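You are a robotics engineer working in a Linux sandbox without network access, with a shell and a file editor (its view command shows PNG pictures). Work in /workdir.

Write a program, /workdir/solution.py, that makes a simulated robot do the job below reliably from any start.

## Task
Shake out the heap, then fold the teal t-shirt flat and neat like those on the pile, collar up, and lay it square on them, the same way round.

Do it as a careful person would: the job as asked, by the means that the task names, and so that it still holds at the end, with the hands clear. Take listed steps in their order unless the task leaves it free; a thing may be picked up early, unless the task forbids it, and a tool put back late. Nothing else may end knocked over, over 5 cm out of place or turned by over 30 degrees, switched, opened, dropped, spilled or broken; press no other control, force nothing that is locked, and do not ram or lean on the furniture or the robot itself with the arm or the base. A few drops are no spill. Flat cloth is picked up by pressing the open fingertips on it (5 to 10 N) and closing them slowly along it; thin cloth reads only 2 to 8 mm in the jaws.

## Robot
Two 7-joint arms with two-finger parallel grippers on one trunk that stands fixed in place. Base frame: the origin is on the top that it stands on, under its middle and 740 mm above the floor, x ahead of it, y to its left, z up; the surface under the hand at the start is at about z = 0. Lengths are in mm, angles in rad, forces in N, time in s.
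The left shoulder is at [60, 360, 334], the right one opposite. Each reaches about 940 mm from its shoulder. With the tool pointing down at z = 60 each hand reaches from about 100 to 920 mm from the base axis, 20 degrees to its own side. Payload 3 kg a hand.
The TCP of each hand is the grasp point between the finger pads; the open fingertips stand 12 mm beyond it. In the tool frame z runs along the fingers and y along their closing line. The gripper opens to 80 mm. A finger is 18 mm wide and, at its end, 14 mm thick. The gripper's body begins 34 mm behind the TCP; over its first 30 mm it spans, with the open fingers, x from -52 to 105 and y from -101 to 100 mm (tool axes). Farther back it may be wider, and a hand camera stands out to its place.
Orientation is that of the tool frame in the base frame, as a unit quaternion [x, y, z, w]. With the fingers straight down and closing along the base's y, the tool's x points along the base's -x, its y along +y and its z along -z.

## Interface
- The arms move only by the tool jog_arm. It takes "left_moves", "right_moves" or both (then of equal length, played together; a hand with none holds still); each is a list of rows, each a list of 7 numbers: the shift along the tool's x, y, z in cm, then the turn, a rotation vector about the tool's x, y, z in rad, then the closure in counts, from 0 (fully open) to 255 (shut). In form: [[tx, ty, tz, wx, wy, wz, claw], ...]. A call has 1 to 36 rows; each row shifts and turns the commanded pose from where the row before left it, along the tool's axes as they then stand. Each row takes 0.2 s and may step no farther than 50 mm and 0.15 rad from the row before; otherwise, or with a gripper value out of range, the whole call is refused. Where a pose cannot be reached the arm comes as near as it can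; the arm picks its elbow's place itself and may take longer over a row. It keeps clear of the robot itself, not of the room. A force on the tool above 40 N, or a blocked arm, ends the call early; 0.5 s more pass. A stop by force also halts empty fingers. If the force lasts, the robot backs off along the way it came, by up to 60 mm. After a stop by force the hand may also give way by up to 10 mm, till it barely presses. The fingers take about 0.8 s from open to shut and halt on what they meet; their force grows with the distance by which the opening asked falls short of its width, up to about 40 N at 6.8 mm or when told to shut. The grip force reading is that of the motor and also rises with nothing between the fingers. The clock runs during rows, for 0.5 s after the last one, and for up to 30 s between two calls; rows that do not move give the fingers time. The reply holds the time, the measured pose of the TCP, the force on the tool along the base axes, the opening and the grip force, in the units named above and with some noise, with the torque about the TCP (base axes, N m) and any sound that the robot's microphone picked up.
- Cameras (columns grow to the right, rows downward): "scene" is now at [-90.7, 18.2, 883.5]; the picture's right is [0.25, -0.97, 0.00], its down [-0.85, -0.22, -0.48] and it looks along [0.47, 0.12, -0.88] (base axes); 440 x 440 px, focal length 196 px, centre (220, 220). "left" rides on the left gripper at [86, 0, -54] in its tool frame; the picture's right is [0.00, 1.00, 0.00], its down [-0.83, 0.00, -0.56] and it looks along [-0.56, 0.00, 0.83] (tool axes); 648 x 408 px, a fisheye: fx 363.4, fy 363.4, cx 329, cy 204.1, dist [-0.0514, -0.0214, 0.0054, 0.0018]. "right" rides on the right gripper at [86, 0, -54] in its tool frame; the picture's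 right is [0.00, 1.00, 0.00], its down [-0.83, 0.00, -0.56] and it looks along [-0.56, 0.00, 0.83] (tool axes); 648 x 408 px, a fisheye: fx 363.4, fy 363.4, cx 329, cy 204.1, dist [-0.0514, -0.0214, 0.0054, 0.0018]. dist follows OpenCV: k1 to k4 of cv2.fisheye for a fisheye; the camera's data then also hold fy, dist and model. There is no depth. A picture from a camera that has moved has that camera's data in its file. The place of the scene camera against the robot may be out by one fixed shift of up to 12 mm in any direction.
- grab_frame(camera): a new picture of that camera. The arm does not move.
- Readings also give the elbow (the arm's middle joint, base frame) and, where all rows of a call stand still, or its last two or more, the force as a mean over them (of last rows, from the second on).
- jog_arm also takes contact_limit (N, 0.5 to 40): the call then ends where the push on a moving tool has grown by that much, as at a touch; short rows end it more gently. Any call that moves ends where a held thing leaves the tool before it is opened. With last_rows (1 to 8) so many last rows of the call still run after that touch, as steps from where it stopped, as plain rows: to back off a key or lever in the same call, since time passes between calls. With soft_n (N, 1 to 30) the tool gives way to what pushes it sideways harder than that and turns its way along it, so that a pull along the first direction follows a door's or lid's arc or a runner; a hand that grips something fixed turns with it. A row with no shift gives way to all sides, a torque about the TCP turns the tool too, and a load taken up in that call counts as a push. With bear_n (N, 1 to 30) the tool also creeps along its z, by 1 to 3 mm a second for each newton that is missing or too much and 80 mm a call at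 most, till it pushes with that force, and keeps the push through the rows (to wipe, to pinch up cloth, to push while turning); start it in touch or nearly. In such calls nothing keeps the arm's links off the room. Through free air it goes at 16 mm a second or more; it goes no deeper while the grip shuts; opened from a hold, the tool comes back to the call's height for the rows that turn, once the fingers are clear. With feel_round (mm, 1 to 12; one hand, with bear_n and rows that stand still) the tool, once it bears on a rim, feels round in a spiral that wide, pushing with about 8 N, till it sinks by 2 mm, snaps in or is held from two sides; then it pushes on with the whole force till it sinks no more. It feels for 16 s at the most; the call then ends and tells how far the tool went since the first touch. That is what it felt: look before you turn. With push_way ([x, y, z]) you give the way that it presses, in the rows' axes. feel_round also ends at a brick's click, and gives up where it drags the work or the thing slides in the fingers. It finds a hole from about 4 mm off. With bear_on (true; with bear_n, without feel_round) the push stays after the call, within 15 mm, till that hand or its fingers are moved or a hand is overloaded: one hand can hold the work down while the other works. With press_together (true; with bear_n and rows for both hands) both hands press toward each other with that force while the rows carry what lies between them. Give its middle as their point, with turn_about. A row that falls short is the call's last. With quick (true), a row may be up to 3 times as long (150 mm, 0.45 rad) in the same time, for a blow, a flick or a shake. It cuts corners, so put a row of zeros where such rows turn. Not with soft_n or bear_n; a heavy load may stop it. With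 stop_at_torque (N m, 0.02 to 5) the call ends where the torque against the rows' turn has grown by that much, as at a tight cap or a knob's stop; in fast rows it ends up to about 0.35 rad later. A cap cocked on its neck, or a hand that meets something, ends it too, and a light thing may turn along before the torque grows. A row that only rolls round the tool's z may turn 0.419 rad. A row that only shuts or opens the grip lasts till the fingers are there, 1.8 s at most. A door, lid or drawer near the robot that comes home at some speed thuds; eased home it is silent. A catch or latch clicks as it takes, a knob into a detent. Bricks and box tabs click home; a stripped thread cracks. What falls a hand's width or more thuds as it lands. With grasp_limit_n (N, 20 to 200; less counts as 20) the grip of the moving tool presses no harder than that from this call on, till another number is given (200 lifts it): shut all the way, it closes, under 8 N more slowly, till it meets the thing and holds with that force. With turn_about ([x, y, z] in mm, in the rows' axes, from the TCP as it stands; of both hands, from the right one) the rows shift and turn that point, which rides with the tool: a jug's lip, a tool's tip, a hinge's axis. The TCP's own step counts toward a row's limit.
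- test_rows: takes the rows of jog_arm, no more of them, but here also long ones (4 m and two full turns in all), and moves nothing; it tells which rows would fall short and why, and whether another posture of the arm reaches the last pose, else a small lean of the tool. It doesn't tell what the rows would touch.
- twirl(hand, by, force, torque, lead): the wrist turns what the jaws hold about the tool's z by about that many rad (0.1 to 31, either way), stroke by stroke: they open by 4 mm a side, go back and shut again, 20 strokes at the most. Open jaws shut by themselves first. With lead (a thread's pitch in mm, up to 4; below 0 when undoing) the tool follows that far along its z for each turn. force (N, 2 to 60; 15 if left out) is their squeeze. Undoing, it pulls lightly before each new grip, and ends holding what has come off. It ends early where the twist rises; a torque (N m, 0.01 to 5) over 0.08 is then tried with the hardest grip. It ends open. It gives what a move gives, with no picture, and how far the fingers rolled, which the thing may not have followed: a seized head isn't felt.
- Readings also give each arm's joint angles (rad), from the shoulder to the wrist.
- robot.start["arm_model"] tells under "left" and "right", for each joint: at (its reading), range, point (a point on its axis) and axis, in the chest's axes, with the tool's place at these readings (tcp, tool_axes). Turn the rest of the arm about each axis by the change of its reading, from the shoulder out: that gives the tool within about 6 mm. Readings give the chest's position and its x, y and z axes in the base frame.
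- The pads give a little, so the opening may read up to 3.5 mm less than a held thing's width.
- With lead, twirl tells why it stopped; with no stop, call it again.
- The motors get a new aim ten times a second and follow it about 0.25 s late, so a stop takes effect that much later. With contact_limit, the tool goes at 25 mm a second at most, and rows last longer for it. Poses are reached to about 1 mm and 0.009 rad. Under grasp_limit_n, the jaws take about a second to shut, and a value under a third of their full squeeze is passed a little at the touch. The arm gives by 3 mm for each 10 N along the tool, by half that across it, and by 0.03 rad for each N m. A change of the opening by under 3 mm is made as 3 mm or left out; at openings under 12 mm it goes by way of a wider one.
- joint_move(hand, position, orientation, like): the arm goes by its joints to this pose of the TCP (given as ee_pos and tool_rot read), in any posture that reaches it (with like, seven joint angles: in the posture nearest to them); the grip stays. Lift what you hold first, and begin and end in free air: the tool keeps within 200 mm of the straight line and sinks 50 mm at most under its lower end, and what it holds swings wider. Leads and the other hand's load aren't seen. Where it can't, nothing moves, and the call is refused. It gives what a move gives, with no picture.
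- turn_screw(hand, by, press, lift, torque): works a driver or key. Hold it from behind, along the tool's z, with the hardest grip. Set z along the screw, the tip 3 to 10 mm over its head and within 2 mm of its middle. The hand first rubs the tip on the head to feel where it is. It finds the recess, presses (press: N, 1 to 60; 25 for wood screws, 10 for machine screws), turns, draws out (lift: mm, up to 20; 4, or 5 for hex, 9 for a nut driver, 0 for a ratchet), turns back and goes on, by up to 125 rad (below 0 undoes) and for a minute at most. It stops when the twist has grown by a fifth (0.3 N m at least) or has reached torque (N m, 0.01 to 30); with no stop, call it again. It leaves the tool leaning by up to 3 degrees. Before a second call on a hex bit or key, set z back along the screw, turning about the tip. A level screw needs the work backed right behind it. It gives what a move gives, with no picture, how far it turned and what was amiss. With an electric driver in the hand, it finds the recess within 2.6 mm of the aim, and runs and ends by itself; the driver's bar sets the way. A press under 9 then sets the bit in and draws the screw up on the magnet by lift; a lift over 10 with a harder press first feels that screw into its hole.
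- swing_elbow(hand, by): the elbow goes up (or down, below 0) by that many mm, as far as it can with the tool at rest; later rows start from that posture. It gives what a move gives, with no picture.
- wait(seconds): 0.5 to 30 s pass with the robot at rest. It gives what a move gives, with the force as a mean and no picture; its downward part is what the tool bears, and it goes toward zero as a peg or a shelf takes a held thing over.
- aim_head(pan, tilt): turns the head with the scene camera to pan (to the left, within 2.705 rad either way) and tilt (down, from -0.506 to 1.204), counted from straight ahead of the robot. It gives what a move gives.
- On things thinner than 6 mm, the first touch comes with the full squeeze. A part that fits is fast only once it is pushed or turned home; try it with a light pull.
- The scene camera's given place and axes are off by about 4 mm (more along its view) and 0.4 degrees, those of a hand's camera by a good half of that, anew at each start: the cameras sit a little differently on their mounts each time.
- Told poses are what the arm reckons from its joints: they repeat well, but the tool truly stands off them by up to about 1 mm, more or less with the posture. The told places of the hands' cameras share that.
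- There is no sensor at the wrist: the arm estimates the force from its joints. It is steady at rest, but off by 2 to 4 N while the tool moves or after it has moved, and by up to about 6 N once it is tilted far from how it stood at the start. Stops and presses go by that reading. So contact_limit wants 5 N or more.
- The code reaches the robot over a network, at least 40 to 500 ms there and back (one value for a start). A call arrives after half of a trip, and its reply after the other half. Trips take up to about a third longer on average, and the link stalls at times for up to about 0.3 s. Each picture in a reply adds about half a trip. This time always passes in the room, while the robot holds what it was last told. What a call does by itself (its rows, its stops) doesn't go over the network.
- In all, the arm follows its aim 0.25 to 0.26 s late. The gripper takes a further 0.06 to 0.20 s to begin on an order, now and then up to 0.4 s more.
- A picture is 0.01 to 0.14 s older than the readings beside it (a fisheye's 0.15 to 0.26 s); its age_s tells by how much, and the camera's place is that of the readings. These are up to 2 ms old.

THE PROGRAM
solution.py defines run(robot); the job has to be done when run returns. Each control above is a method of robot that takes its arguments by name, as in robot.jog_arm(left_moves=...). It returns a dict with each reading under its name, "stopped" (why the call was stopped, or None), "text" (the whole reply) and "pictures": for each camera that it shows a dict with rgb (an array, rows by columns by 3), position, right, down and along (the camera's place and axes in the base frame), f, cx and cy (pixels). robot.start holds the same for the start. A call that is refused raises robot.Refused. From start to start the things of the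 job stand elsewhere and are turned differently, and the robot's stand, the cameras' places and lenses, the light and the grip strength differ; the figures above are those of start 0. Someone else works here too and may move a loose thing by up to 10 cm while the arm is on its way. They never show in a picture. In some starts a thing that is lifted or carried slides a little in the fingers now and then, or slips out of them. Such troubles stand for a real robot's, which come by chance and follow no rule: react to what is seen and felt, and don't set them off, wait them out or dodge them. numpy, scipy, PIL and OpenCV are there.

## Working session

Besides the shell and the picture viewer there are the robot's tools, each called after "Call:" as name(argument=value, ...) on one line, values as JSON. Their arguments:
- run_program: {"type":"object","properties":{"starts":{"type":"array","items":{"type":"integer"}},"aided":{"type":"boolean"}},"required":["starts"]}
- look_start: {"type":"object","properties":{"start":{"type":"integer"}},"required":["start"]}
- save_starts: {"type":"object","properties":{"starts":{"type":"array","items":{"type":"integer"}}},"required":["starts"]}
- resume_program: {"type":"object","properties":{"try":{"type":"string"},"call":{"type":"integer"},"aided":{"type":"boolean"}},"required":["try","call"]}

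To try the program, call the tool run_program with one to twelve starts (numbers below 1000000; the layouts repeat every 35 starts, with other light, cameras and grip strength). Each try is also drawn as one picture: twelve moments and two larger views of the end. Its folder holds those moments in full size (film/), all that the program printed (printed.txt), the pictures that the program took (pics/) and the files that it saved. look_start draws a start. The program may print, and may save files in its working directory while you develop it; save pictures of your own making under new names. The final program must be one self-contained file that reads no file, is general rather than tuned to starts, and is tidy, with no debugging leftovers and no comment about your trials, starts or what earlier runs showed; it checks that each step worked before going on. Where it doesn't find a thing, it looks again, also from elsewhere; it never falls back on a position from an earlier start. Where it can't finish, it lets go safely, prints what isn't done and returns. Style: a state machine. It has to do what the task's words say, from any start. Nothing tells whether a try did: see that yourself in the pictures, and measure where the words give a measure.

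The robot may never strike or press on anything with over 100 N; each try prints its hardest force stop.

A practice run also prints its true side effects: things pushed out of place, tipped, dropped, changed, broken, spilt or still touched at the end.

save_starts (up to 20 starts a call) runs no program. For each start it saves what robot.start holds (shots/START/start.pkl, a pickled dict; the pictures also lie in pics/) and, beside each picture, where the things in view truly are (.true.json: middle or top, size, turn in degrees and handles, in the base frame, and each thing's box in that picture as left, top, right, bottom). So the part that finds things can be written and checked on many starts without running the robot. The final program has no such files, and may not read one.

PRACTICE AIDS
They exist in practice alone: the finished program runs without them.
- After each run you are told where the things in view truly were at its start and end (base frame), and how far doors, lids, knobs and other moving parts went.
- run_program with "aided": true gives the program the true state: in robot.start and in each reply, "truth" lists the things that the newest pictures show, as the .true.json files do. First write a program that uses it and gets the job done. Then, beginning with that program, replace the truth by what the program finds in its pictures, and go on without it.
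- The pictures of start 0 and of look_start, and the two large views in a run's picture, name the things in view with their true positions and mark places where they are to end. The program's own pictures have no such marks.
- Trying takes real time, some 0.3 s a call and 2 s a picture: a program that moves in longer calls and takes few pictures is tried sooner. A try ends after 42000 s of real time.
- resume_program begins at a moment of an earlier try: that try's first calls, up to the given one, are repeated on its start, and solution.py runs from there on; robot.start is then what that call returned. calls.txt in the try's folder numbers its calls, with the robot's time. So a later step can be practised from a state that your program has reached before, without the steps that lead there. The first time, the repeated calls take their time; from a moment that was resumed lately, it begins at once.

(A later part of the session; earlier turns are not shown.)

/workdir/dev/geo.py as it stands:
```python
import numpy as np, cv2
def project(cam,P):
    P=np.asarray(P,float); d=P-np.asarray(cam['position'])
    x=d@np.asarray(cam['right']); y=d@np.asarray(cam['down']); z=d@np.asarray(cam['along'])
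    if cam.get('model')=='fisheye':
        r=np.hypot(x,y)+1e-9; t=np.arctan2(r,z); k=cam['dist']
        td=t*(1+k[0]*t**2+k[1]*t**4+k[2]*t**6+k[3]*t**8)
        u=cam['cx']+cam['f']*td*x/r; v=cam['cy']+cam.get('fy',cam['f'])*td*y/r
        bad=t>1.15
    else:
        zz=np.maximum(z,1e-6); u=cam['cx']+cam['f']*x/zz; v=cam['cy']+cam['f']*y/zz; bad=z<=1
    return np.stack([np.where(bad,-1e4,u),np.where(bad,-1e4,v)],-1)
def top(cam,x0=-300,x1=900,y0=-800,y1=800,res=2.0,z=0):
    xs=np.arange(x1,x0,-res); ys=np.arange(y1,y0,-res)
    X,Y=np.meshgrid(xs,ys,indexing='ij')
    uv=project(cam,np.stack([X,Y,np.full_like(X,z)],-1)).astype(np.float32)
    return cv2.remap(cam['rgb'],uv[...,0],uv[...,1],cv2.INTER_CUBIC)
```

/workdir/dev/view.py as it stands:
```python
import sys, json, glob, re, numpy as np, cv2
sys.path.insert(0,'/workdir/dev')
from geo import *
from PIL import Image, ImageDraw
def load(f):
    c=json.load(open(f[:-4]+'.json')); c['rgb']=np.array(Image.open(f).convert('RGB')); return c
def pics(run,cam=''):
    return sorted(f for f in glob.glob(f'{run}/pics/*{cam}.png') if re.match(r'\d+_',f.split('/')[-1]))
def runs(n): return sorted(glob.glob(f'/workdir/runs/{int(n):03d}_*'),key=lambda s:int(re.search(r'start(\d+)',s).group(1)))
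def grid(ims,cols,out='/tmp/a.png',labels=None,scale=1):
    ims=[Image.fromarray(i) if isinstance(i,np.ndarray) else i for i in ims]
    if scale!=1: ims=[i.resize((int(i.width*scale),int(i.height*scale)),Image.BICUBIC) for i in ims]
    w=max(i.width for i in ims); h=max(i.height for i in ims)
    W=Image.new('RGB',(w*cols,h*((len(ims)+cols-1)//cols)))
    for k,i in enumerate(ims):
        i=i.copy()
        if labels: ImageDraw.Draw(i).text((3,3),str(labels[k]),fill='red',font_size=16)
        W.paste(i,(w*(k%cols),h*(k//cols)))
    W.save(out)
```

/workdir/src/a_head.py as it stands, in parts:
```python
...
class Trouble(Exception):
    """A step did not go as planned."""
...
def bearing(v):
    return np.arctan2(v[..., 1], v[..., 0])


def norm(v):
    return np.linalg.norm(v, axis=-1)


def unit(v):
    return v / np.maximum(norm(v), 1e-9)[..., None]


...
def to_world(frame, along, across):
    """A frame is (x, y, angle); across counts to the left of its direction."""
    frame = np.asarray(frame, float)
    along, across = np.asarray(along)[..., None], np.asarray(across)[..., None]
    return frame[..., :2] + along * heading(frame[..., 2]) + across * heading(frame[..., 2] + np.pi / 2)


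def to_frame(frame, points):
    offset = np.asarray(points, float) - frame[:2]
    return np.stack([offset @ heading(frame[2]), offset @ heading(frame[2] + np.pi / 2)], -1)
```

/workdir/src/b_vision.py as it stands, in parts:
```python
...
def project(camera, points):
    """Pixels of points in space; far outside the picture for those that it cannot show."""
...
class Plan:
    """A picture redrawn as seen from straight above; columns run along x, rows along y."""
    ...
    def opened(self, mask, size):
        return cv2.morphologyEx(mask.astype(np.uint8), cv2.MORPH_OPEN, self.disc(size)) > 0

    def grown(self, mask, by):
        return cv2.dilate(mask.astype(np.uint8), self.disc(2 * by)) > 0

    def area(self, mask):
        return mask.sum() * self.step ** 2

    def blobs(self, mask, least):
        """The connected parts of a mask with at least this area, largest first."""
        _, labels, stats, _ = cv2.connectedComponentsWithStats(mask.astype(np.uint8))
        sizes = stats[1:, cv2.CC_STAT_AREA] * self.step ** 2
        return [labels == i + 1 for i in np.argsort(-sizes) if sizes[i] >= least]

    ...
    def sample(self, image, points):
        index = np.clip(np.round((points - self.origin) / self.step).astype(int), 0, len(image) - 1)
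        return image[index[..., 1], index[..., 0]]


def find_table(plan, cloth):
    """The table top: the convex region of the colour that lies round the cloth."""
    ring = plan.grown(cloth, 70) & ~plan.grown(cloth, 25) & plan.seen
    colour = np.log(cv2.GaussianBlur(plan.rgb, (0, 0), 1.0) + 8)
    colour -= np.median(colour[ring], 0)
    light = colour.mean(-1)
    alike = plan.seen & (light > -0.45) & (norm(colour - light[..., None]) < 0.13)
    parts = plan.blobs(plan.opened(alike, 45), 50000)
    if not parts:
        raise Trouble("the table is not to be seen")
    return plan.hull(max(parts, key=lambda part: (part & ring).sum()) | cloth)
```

View /tmp/a.png

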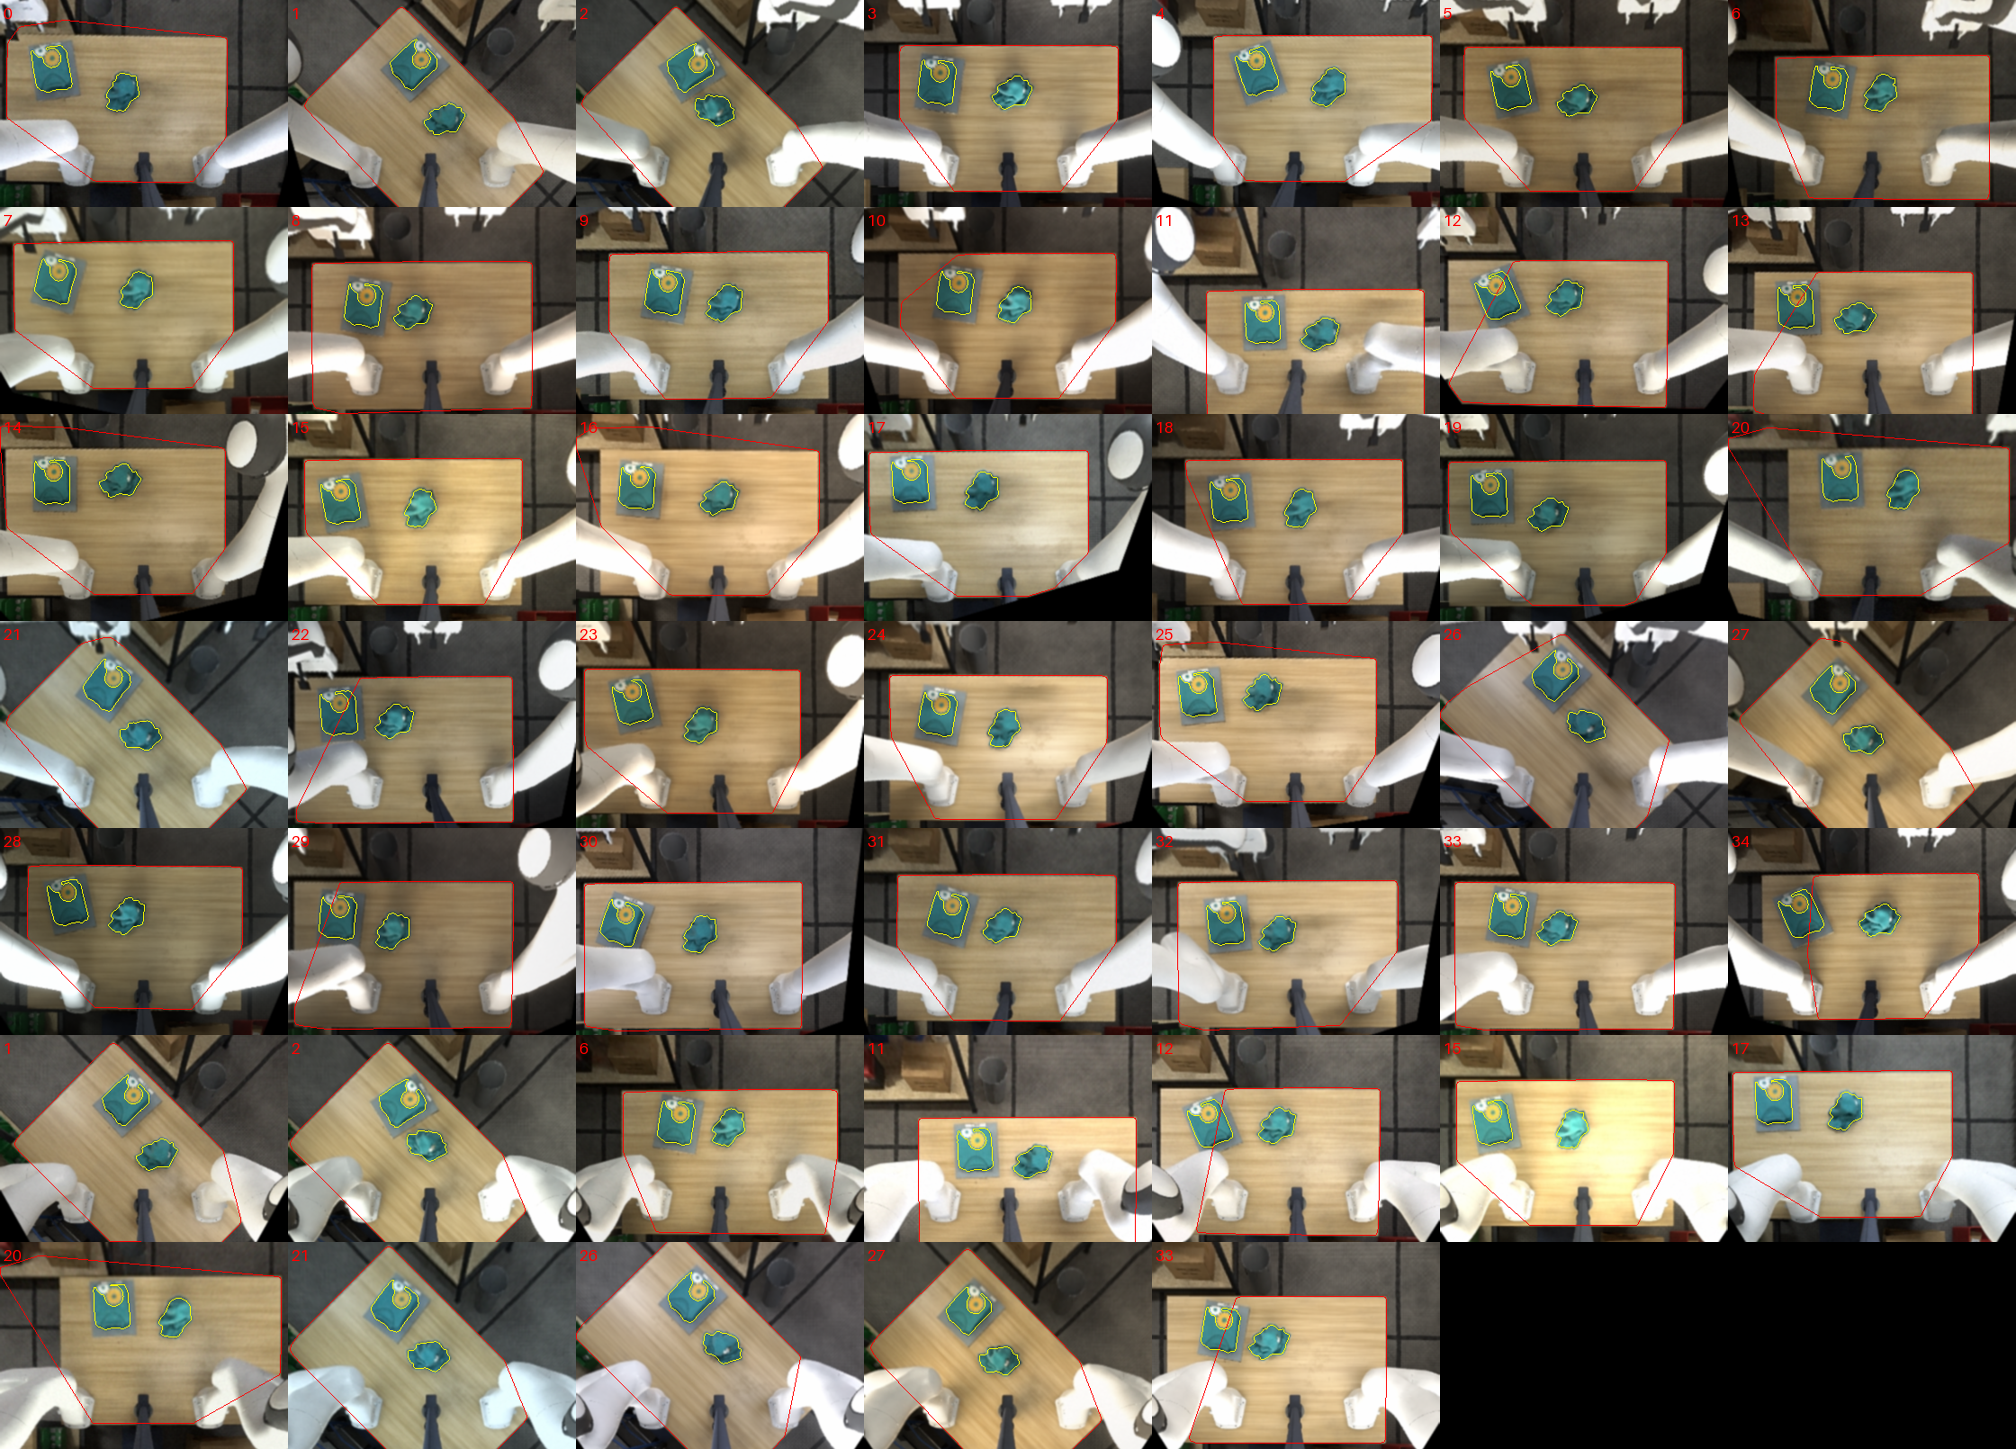

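```bash
cd /workdir; python3 - <<'EOF'
s=open('src/b_vision.py').read()
i=s.index('def find_table')
s=s[:i]+'''def find_room(plan, cloth):
    """For each point of the plan, how far it lies inside the bare table top; below 0 outside it."""
    ring = plan.grown(cloth, 70) & ~plan.grown(cloth, 25) & plan.seen
    colour = np.log(cv2.GaussianBlur(plan.rgb, (0, 0), 1.0) + 8)
    colour -= np.median(colour[ring], 0)
    light = colour.mean(-1)
    alike = plan.seen & (light > -0.55) & (norm(colour - light[..., None]) < 0.14)
    parts = plan.blobs(plan.opened(alike | plan.grown(cloth, 25), 45), 150000)
    if not parts:
        raise Trouble("the table is not to be seen")
    bare = max(parts, key=lambda part: (part & ring).sum())
    for hole in plan.blobs(~bare, 0):
        if plan.area(hole) < 20000:
            bare |= hole
    inner, outer = (cv2.distanceTransform(m.astype(np.uint8), cv2.DIST_L2, 5) for m in (bare, ~bare))
    return plan.step * (inner - outer)
'''
open('src/b_vision.py','w').write(s)
EOF
cat > src/c_model.py <<'EOF'


# ---------------------------------------------------------------- what the arms can do
# A pose is (x, y, z, yaw, lean, roll). With all angles 0 the fingers point down and close along y;
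# lean tilts the tool about its closing line, camera upward, and roll tilts it across that line.

SHOULDER = {hand: np.array([60.0, 360.0 * SIDE[hand], 334.0]) for hand in HANDS}
UPPER_ARM, FOREARM, WRIST_OFFSET, WRIST_TO_TCP = 327, 393, 88, 207
WRIST_REACH = (180, 715)
TWIST_RANGE = (-2.07, 3.64)
LEANS = (0.0, 0.2, 0.4, -0.17)
HAND_BALLS = np.array([[0, 0, -145, 52], [0, 0, -95, 50], [0, 68, -66, 42], [0, -68, -66, 42],
                       [78, 0, -62, 36], [0, 0, -12, 28]], float)
BALL_RADII = np.r_[75, 72, 62, 58, 58, 56, 56, HAND_BALLS[:, 3]]
HAND_UNDERSIDE = np.array([[0, 100, -34], [0, -100, -34], [-45, 0, -34], [100, 0, -34], [0, 30, 10], [0, -30, 10]], float)
ENOUGH = 40


def tool_axes(poses):
    """The tool's x, y and z in the base frame, as rows."""
    yaw, lean, roll = (np.asarray(poses, float)[..., i, None] for i in (3, 4, 5))
    ahead = np.concatenate([np.cos(yaw), np.sin(yaw), 0 * yaw], -1)
    across = np.concatenate([-np.sin(yaw), np.cos(yaw), 0 * yaw], -1)
    up = np.array([0, 0, 1.0])
    x, z = up * np.sin(lean) - ahead * np.cos(lean), -ahead * np.sin(lean) - up * np.cos(lean)
    return np.stack([x, across * np.cos(roll) + z * np.sin(roll), z * np.cos(roll) - across * np.sin(roll)], -2)


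def twist_of(hand, poses):
    """How far the last joint has the tool turned, counted toward the other arm."""
    return -SIDE[hand] * (poses[..., 3] - bearing(poses[..., :2] - SHOULDER[hand][:2]))


def arm_shape(hand, poses):
    """Centres of balls that cover the arm in these poses, and its slack to its limits in mm."""
    axes = tool_axes(poses)
    tcp, fingers, shoulder = poses[..., :3], axes[..., 2, :], SHOULDER[hand]
    flange = tcp - WRIST_TO_TCP * fingers
    out = flange - shoulder
    wrist = flange - WRIST_OFFSET * unit(out - (out * fingers).sum(-1, keepdims=True) * fingers)
    span = norm(wrist - shoulder)
    way = unit(wrist - shoulder)
    left = unit(np.cross([0, 0, 1.0], out))
    along = np.clip((span ** 2 + UPPER_ARM ** 2 - FOREARM ** 2) / (2 * span), -UPPER_ARM, UPPER_ARM)[..., None]
    elbow = shoulder + along * way + np.sqrt(UPPER_ARM ** 2 - along ** 2) * np.cross(way, left)
    bulge = -SIDE[hand] * left
    links = [shoulder + 0 * elbow, elbow, 0.67 * elbow + 0.33 * wrist, 0.33 * elbow + 0.67 * wrist + 40 * bulge,
             wrist, wrist + 72 * bulge, flange]
    balls = np.concatenate([np.stack(links, -2), tcp[..., None, :] + HAND_BALLS[:, :3] @ axes], -2)
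    twist = twist_of(hand, poses)
    hand_balls = balls[..., len(links):, :]
    limits = [span - WRIST_REACH[0], 2 * (WRIST_REACH[1] - span),
              200 * (twist - TWIST_RANGE[0]), 200 * (TWIST_RANGE[1] - twist),
              (hand_balls[..., 0] + 0.5 * np.maximum(abs(hand_balls[..., 1]) - 60, 0) - HAND_BALLS[:, 3] - 45).min(-1)]
    for base in SHOULDER.values():
        column = np.hypot(norm(hand_balls[..., :2] - base[:2]), np.maximum(hand_balls[..., 2] - base[2], 0))
        limits.append((column - HAND_BALLS[:, 3] - 85).min(-1))
    return balls, np.min(limits, 0)


def clearance(balls, others):
    squares = (balls ** 2).sum(-1)[..., :, None] + (others ** 2).sum(-1)[..., None, :] - 2 * balls @ others.swapaxes(-1, -2)
    return (np.sqrt(np.maximum(squares, 0)) - BALL_RADII[:, None] - BALL_RADII).min((-1, -2))


def stroke(*stops):
    """Way points of one grip, each given as (place, height, direction of the closing line, [roll])."""
    rows = [np.broadcast_arrays(place[..., 0], place[..., 1], height, closing, roll[0] if roll else 0.0)
            for place, height, closing, *roll in stops]
    return np.stack(np.broadcast_arrays(*(np.stack(row, -1) for row in rows)), -2)


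def ways_to_hold(hand, path, obstacle, held=None):
    """Each way of turning and leaning the hand along a stroke, as (poses, balls, score)."""
    yaw = path[..., 3] - np.pi / 2
    if held is None:
        twists = twist_of(hand, np.concatenate([path[..., :3], yaw[..., None]], -1))
        middle = -SIDE[hand] * ((twists.max(-1) + twists.min(-1)) / 2 - np.mean(TWIST_RANGE))
        halves = [-np.floor(middle / np.pi), -np.floor(middle / np.pi) - 1]
    else:
        halves = [np.round((held[3] - yaw[..., 0]) / np.pi)]
    for half, lean in itertools.product(halves, LEANS):
        half = half[..., None]
        angles = np.broadcast_arrays(yaw + np.pi * half, lean, path[..., 4] * np.cos(np.pi * half))
        poses = np.concatenate([path[..., :3], np.stack(angles, -1)], -1)
        balls, slack = arm_shape(hand, poses)
        slack = np.minimum(slack, obstacle(poses[..., None, :3] + HAND_UNDERSIDE @ tool_axes(poses)).min(-1))
        awkward = 30 * abs(lean) + 2 * abs(twist_of(hand, poses) - 0.5).mean(-1)
        yield poses, balls, np.minimum(slack.min(-1), ENOUGH), awkward


def best_hold(paths, obstacle, hands=None, held=None):
    """The best hands, turns and leans for strokes played together, for many candidates at once.

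    Gives a score for each candidate (above 0 it can be done) and each hand's poses; these are
    NaN for a hand that takes no part.
    """
    best = np.full(paths[0].shape[:-2], -np.inf)
    chosen = {hand: np.full(paths[0].shape[:-1] + (6,), np.nan) for hand in HANDS}
    for order in [hands] if hands else itertools.permutations(HANDS, len(paths)):
        options = [list(ways_to_hold(hand, path, obstacle, held and held[hand])) for hand, path in zip(order, paths)]
        for choice in itertools.product(*options):
            poses, balls, slacks, awkward = zip(*choice)
            score = np.min(slacks, 0) - 0.5 * np.sum(awkward, 0)
            hopeful = score > best
            if len(order) == 2 and hopeful.any():
                apart = np.full(best.shape, np.inf)
                apart[hopeful] = clearance(balls[0][hopeful], balls[1][hopeful]).min(-1)
                score = np.minimum(score, apart - 0.5 * np.sum(awkward, 0))
            better = score > best
            best = np.where(better, score, best)
            for hand in HANDS:
                chosen[hand][better] = poses[order.index(hand)][better] if hand in order else np.nan
    return best, chosen
EOF
cat > /tmp/p.py <<'EOF'
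import sys,pickle,time; sys.path.insert(0,'dev')
from view import *
for f in ('a_head','b_vision','c_model'): exec(open(f'src/{f}.py').read())
def arc(F,start,end,closing,n=4):
    p,q=to_world(F,*start),to_world(F,*end); D=norm(q-p)/2
    return stroke(*[((p+q)/2+(p-q)/2*np.cos(t),16+0.65*D*np.sin(t),F[...,2]+closing) for t in np.linspace(0,np.pi,n+1)])
ims=[];lab=[]
for i in map(int,sys.argv[1:]):
    c=pickle.load(open(f'shots/{i}/start.pkl','rb'))['pictures']['scene']
    TT=json.load(open(f'shots/{i}/pics/000_scene.true.json'))['things']; T=TT[0]['centre'][:2]
    P=[t for t in TT if t['name'].startswith('folded')]
    pile=np.array([*P[0]['centre'][:2],np.radians(P[0]['yaw']-90)]) if P else np.array([300,170,0.05])
    p=Plan(c,(400,0),800,0,5)
    b=min(p.blobs(p.teal,8000),key=lambda b:norm(p.points[b].mean(0)-T))
    room=find_room(p,b)
    def obstacle(q):
        d=abs(to_frame(pile,q[...,:2]))-[120,100]
        return 20+np.maximum(d.max(-1),q[...,2]-55)
    t0=time.time()
    C=np.array(list(itertools.product(np.arange(200,600,15),np.arange(-450,300,15),np.radians(np.arange(0,360,7.5)))))
    F=np.c_[to_world(C,-215,0),C[:,2]]
    out=np.array([(0,160),(0,80),(0,0),(125,160),(250,195),(325,225),(380,160),(432,50)]); out=np.r_[out,out*[1,-1]]
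    r=p.sample(room,to_world(F[:,None],out[:,0],out[:,1]))
    fit=np.minimum(r-20,0).min(1)+0.2*np.minimum(r-20,0).sum(1)
    k=np.argsort(-fit,kind='stable'); k=k[fit[k]>fit.max()-70]; k=np.random.default_rng(0).permutation(k)[:1500]
    F=F[k]; fit=fit[k]
    S=[best_hold([arc(F,(18,s*150),(18,s*30),np.pi/2),arc(F,(330,s*195),(330,-s*15),np.pi/2)],obstacle)[0] for s in (1,-1)]
    S.append(best_hold([arc(F,(10,s*72),(395,s*72),0) for s in (1,-1)],obstacle)[0])
    S.append(best_hold([stroke(*[(to_world(F,a,s*145),z,F[:,2]) for a,z in ((435,440),(220,230),(10,20))]) for s in (1,-1)],obstacle)[0])
    S=np.array(S); tot=S.min(0)+fit
    im=p.rgb.clip(0,255).astype(np.uint8).copy()
    cv2.drawContours(im,cv2.findContours((room>0).astype(np.uint8),1,1)[0],-1,(255,0,0),1)
    for sel,col in ((np.cos(F[:,2])<0,(255,255,0)),(np.cos(F[:,2])>=0,(0,0,255))):
        if not sel.any(): continue
        j=np.where(sel)[0][np.argmax(tot[sel])]
        print(i,len(F),'hem',F[j,:2].round(),round(np.degrees(F[j,2])),'fit',round(fit[j]),S[:,j].round(),'%.1fs'%(time.time()-t0))
        o=np.array([(0,160),(250,160),(250,195),(325,225),(380,160),(432,50)]); o=np.r_[o,(o*[1,-1])[::-1]]
        cv2.polylines(im,[((to_world(F[j],o[:,0],o[:,1])-p.origin)/5).astype(np.int32)],True,col,1)
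    ims.append(im.transpose(1,0,2)[::-1,::-1][50:280].copy()); lab.append(i)
grid(ims,4,'/tmp/a.png',lab,scale=1.5)
EOF
python3 /tmp/p.py 0 1 2 6 8 11 13 20 21 26 27 33
```

```text
0 1500 hem [648.   4.] 165 fit 0 [38. 34. 34. 36.] 2.3s
0 1500 hem [232. -71.] 15 fit 0 [38. 38. 34. 36.] 2.3s
1 1500 hem [245. 185.] 270 fit 0 [ 14. -56. -19.  -4.] 2.2s
1 1500 hem [262. 153.] 278 fit -17 [ 14. -22.   8.  19.] 2.2s
2 1500 hem [260. 140.] 270 fit -23 [ 14. -44. -14.  19.] 2.1s
2 1500 hem [232. 228.] 278 fit 0 [ 14. -40. -11. -34.] 2.1s
6 1500 hem [ 417. -349.] 112 fit 0 [ 5. 33. 11.  6.] 2.3s
6 1500 hem [196. -23.] 338 fit 0 [21. 17. 11. 15.] 2.3s
8 1500 hem [625. -45.] 180 fit 0 [38. 37. 31. 39.] 2.4s
8 1500 hem [197.  -2.] 352 fit 0 [38. 37. 34. 31.] 2.4s
11 446 hem [331.  43.] 255 fit -65 [  8. -50. -43. -47.] 0.7s
11 446 hem [ 76. -98.] 338 fit -27 [ 13. -47. -56. -54.] 0.7s
13 1500 hem [580.  -0.] 180 fit -17 [38. 32. 34. 32.] 2.2s
13 1500 hem [ 350. -245.] 90 fit -2 [ 6. 39. 15. 26.] 2.2s
20 1500 hem [ 700. -195.] 180 fit 0 [ 2. 34. 15. 39.] 2.3s
20 1500 hem [ 272. -238.] 7 fit 0 [13. 23.  3. 21.] 2.3s
21 1500 hem [487.  92.] 225 fit -48 [29. -8.  3. -2.] 2.4s
21 1500 hem [249. 208.] 285 fit -8 [ 14. -16.  -0.   8.] 2.4s
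26 1500 hem [536.  26.] 218 fit -21 [31. 25.  3.  9.] 2.4s
26 1500 hem [277. 213.] 278 fit 0 [14. -1. -2.  0.] 2.4s
27 1500 hem [275. 140.] 270 fit -19 [ 14. -29.  -6.   8.] 2.1s
27 1500 hem [ 219. -238.] 75 fit 0 [-34.  24. -23. -24.] 2.1s
33 1500 hem [608.  43.] 188 fit 0 [38. 37. 34. 35.] 2.4s
33 1500 hem [202.  26.] 345 fit 0 [38. 37. 32. 30.] 2.4s
```

View /tmp/a.png

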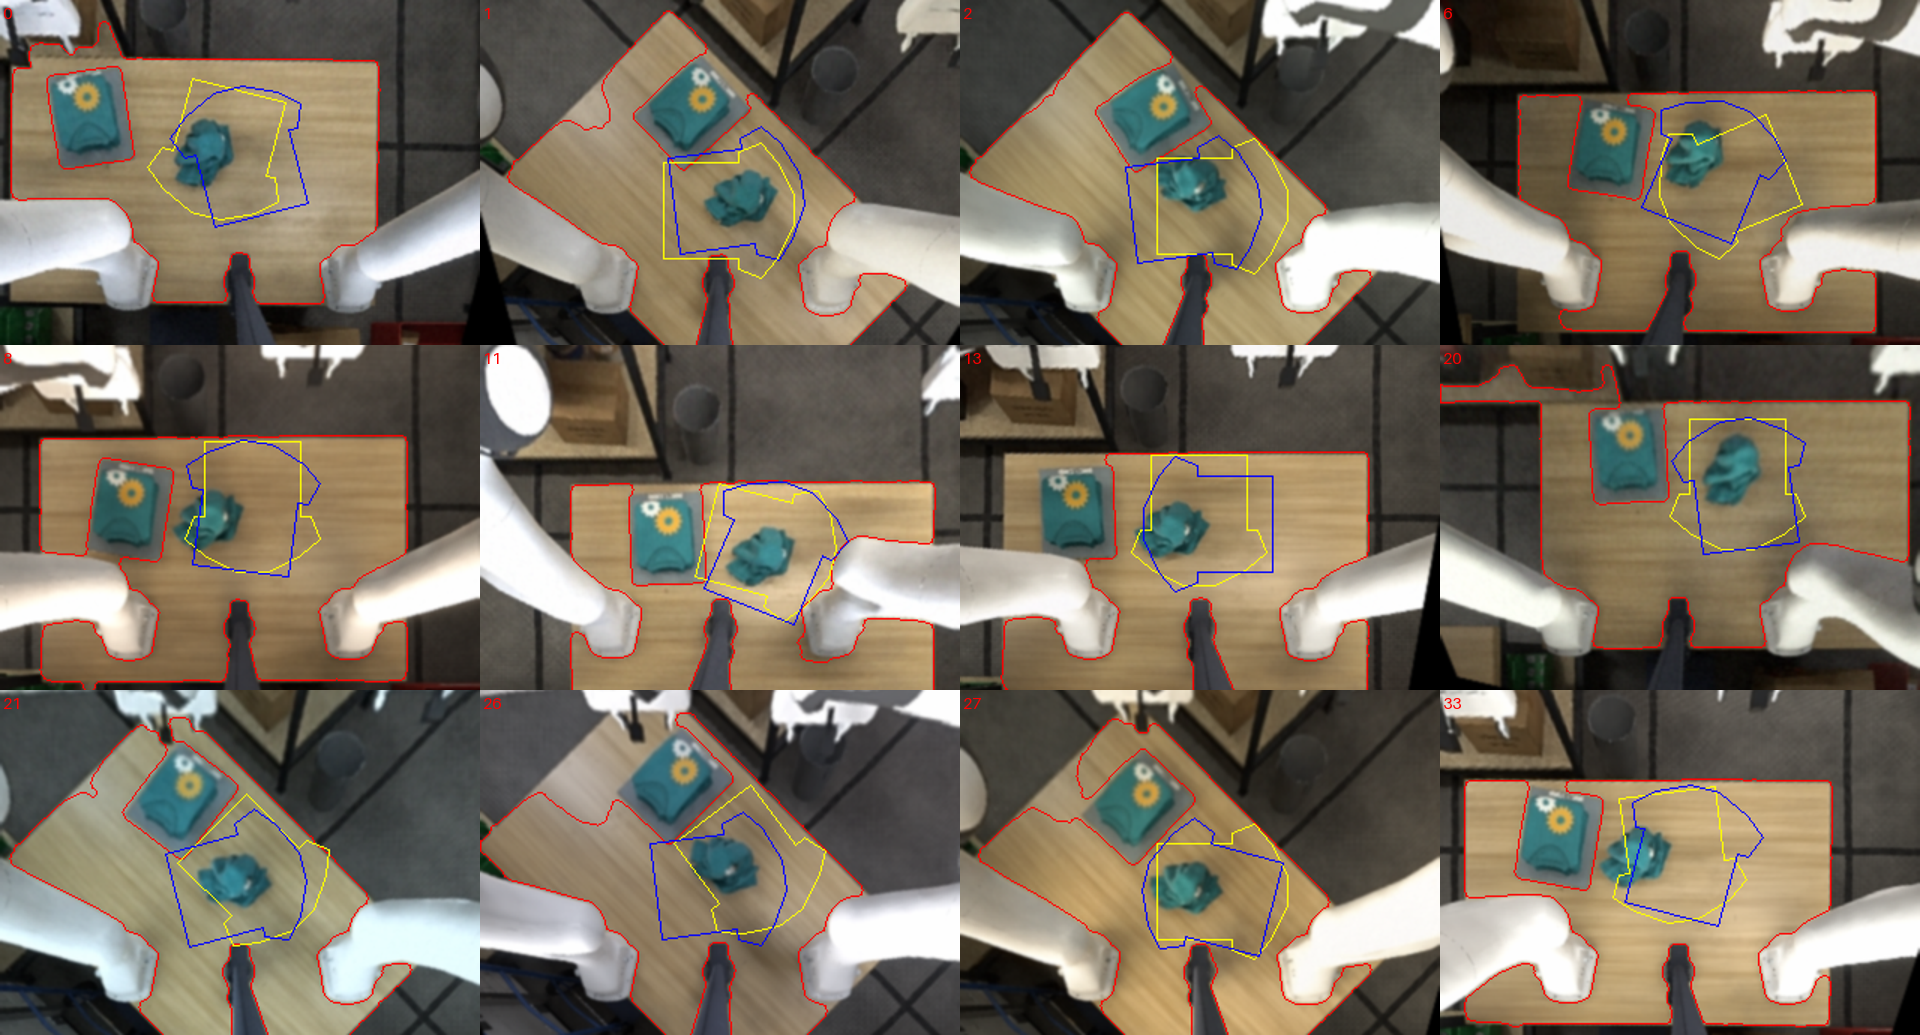

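```bash
cd /workdir; python3 -c "
import sys; sys.path.insert(0,'dev')
from view import *
ims=[];lab=[]
for s in (11,27,1):
  for h in ('right','left'):
    c=load(pics(f'runs/008_start{s}',h)[-1]); im=c['rgb'].copy(); print(s,h,c['position'])
    for x,y in ((0,0),(50,0),(100,0),(-50,0),(-100,0)):
        uv=project(c,np.array([[x,y,z] for z in (0,100,200,300)])).astype(np.int32)
        if (uv>-5000).all(): cv2.polylines(im,[uv],False,(255,0,0),1)
        for q in uv: cv2.circle(im,tuple(map(int,q)),2,(255,255,0),-1)
    ims.append(im); lab.append((s,h))
grid(ims,3,'/tmp/a.png',lab)
"
```

```text
11 right [234.3, -136.2, 499.9]
11 left [300.1, 170.6, 431.7]
27 right [275.6, 43.2, 500.5]
27 left [539.3, 211.6, 431.1]
1 right [274.2, -81.1, 499.4]
1 left [560.6, 89.5, 430.8]
```

View /tmp/a.png

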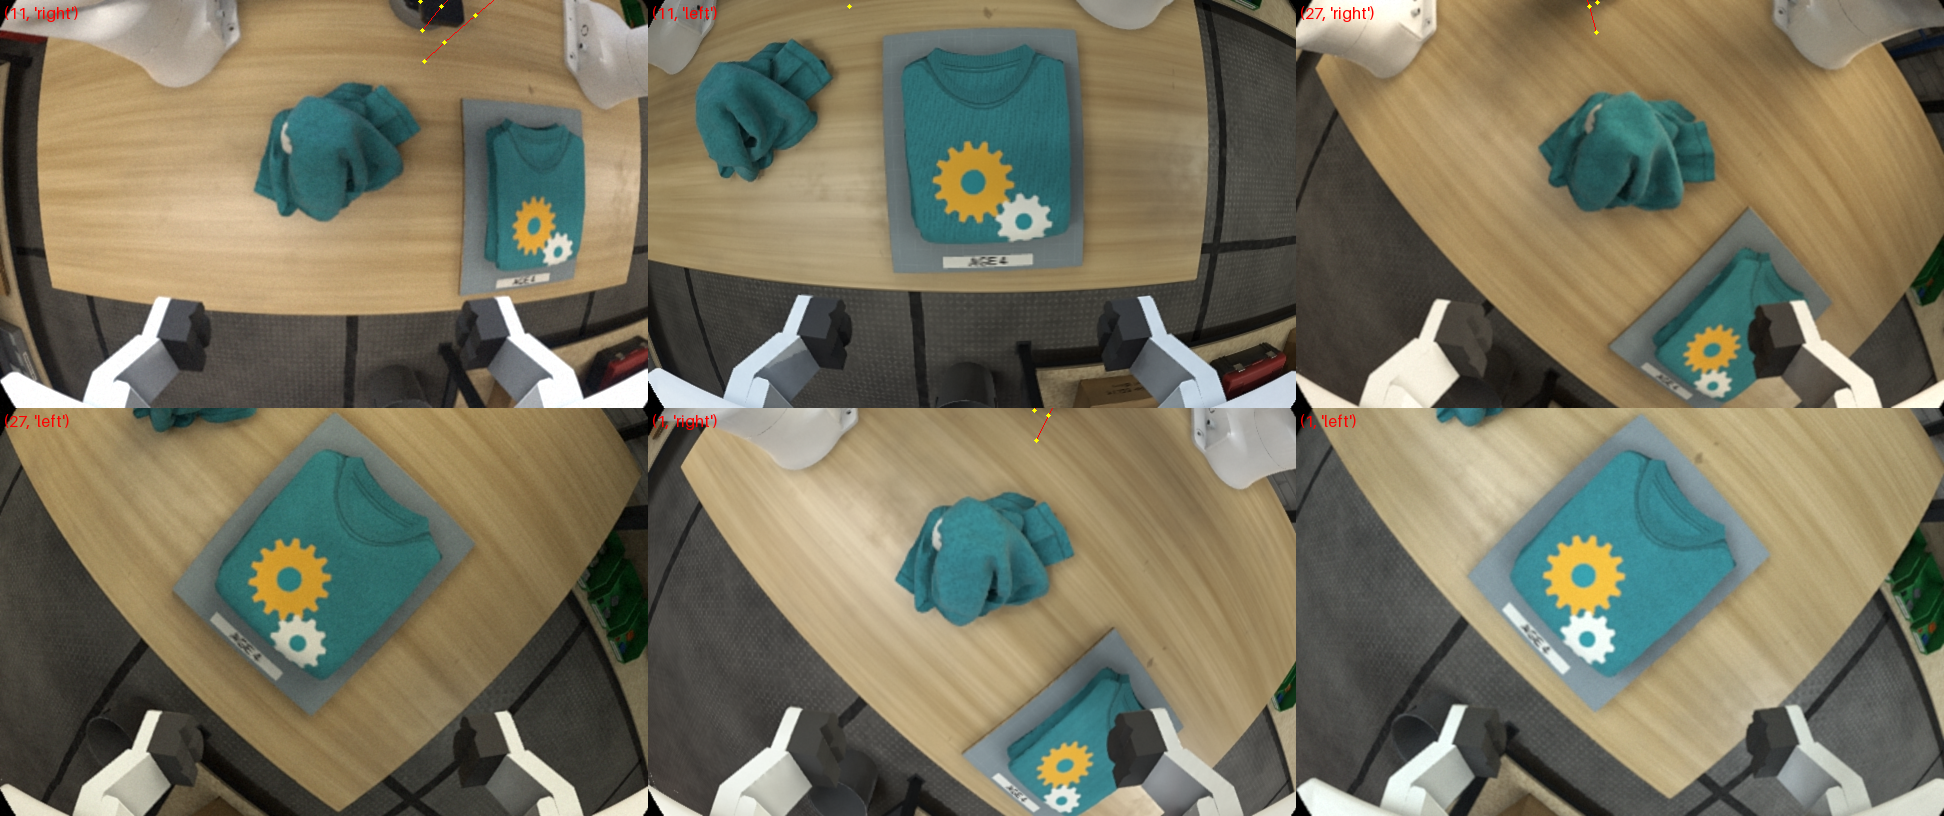

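View /workdir/runs/008_start11/film.png

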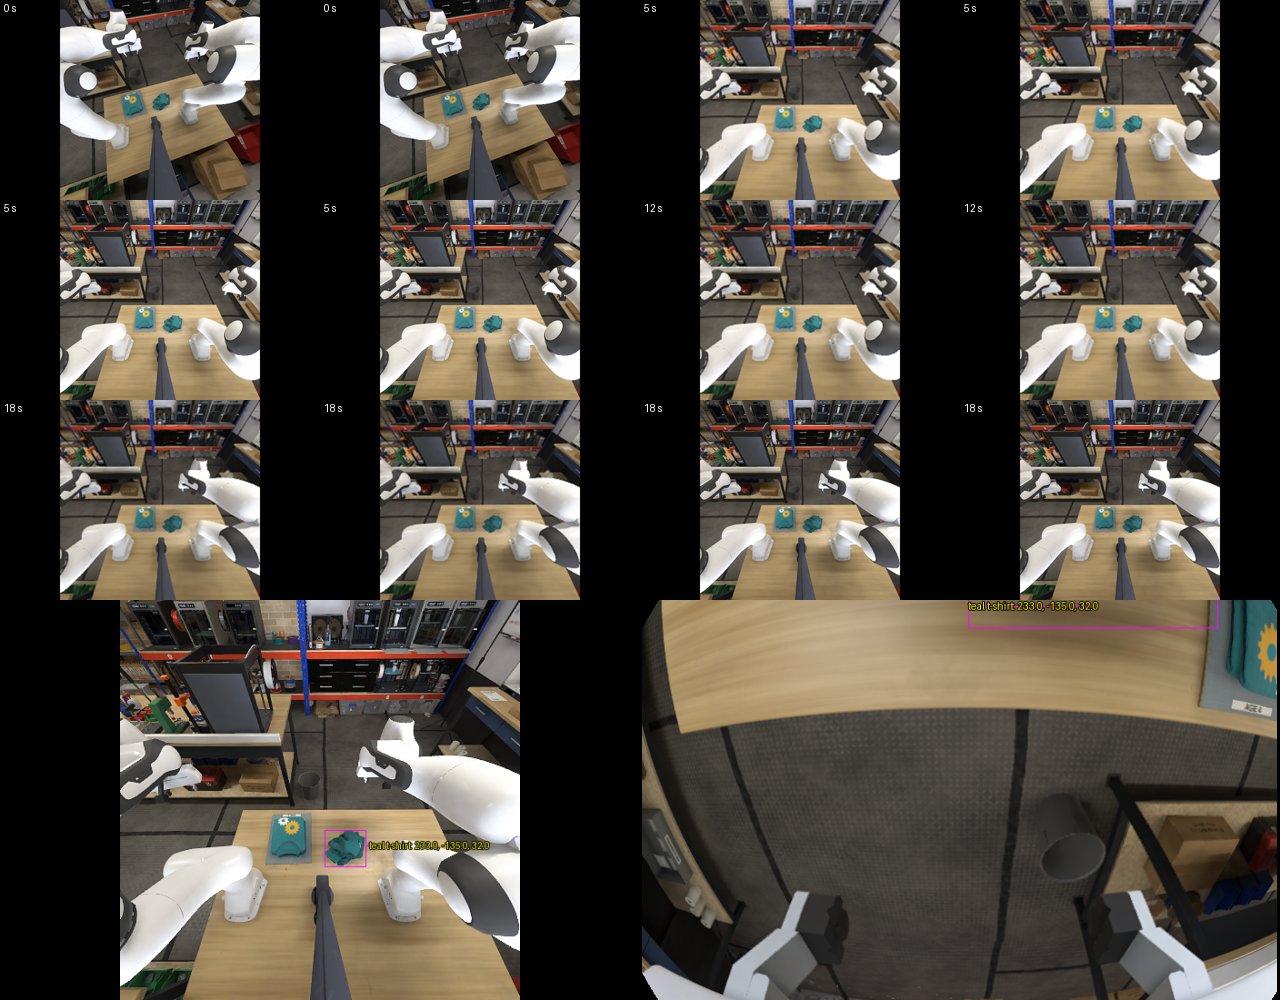

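```bash
cd /workdir; python3 - <<'EOF'
s=open('src/c_model.py').read()
i=s.index('    hand_balls = balls['); j=s.index('    return balls, np.min')
s=s[:i]+'''    limits = [span - WRIST_REACH[0], 2 * (WRIST_REACH[1] - span),
              200 * (twist - TWIST_RANGE[0]), 200 * (TWIST_RANGE[1] - twist)]
    for x, y, top, radius in COLUMNS:
        away = np.hypot(norm(balls[..., :2] - (x, y)), np.maximum(balls[..., 2] - top, 0)) - BALL_RADII - radius
        limits.append(away[..., len(links) - 1 if (x, y) == tuple(shoulder[:2]) else 1:].min(-1))
'''+s[j:]
s=s.replace("LEANS = ","COLUMNS = ((0, 0, 450, 38), (60, 360, 334, 72), (60, -360, 334, 72))  # post and shoulders: x, y, top, radius\nLEANS = ")
open('src/c_model.py','w').write(s)
s=open('/tmp/p.py').read()
s=s.replace("room=find_room(p,b)","room=find_room(p,b); near=(norm(p.points)<140)&(p.points[...,0]>0); room[near]=np.maximum(room[near],norm(p.points[near])-50)")
s=s.replace("np.arange(200,600,15),np.arange(-450,300,15),np.radians(np.arange(0,360,7.5))","np.arange(180,500,10),np.arange(-350,200,10),np.radians(np.arange(0,360,5))")
s=s.replace("fit=np.minimum(r-20,0).min(1)+0.2*np.minimum(r-20,0).sum(1)","need=np.array([5,0,0,-10,-20,-20,-40,-40]*2); fit=np.minimum(r-need,0).min(1)+0.1*np.minimum(r-20,0).sum(1)")
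s=s.replace("[:1500]","[:9000]").replace("fit.max()-70","fit.max()-40")
open('/tmp/p.py','w').write(s)
EOF
python3 /tmp/p.py 1 2 11 21 26 27 6 20
```

```text
1 9000 hem [ 458. -255.] 130 fit -7 [ 4. 27. -4. -2.] 15.9s
1 9000 hem [241. 174.] 275 fit -1 [14.  6. -9. -4.] 15.9s
2 9000 hem [ 438. -155.] 130 fit -8 [-6. 15. -9. 28.] 16.6s
2 9000 hem [243. 212.] 280 fit -2 [14.  9. -3. -1.] 16.6s
11 2380 hem [ 465. -130.] 180 fit -6 [-32.   7. -42. -33.] 4.5s
11 2380 hem [ 65. -69.] 335 fit -3 [-17. -32. -32. -14.] 4.5s
21 9000 hem [279. 144.] 265 fit -1 [11.  4. -8. -9.] 18.6s
21 9000 hem [236. 182.] 290 fit 0 [14. -1. -4. -2.] 18.6s
26 9000 hem [ 555. -198.] 140 fit -9 [29. 27. 21. 23.] 19.1s
26 9000 hem [311. 234.] 275 fit -3 [14. 12. 15. 18.] 19.1s
27 9000 hem [279. 154.] 265 fit -2 [14. -4. -7. -5.] 17.6s
27 9000 hem [236. 212.] 290 fit -2 [14. 14. -6.  3.] 17.6s
6 9000 hem [625. -60.] 180 fit -11 [38. 22. 25. 39.] 17.6s
6 9000 hem [168. -16.] 340 fit -2 [34. 19. 17. 30.] 17.6s
20 9000 hem [ 638. -146.] 165 fit -6 [38. 33. 26. 39.] 16.8s
20 9000 hem [174. -12.] 330 fit -1 [13. 11. 15.  9.] 16.8s
```

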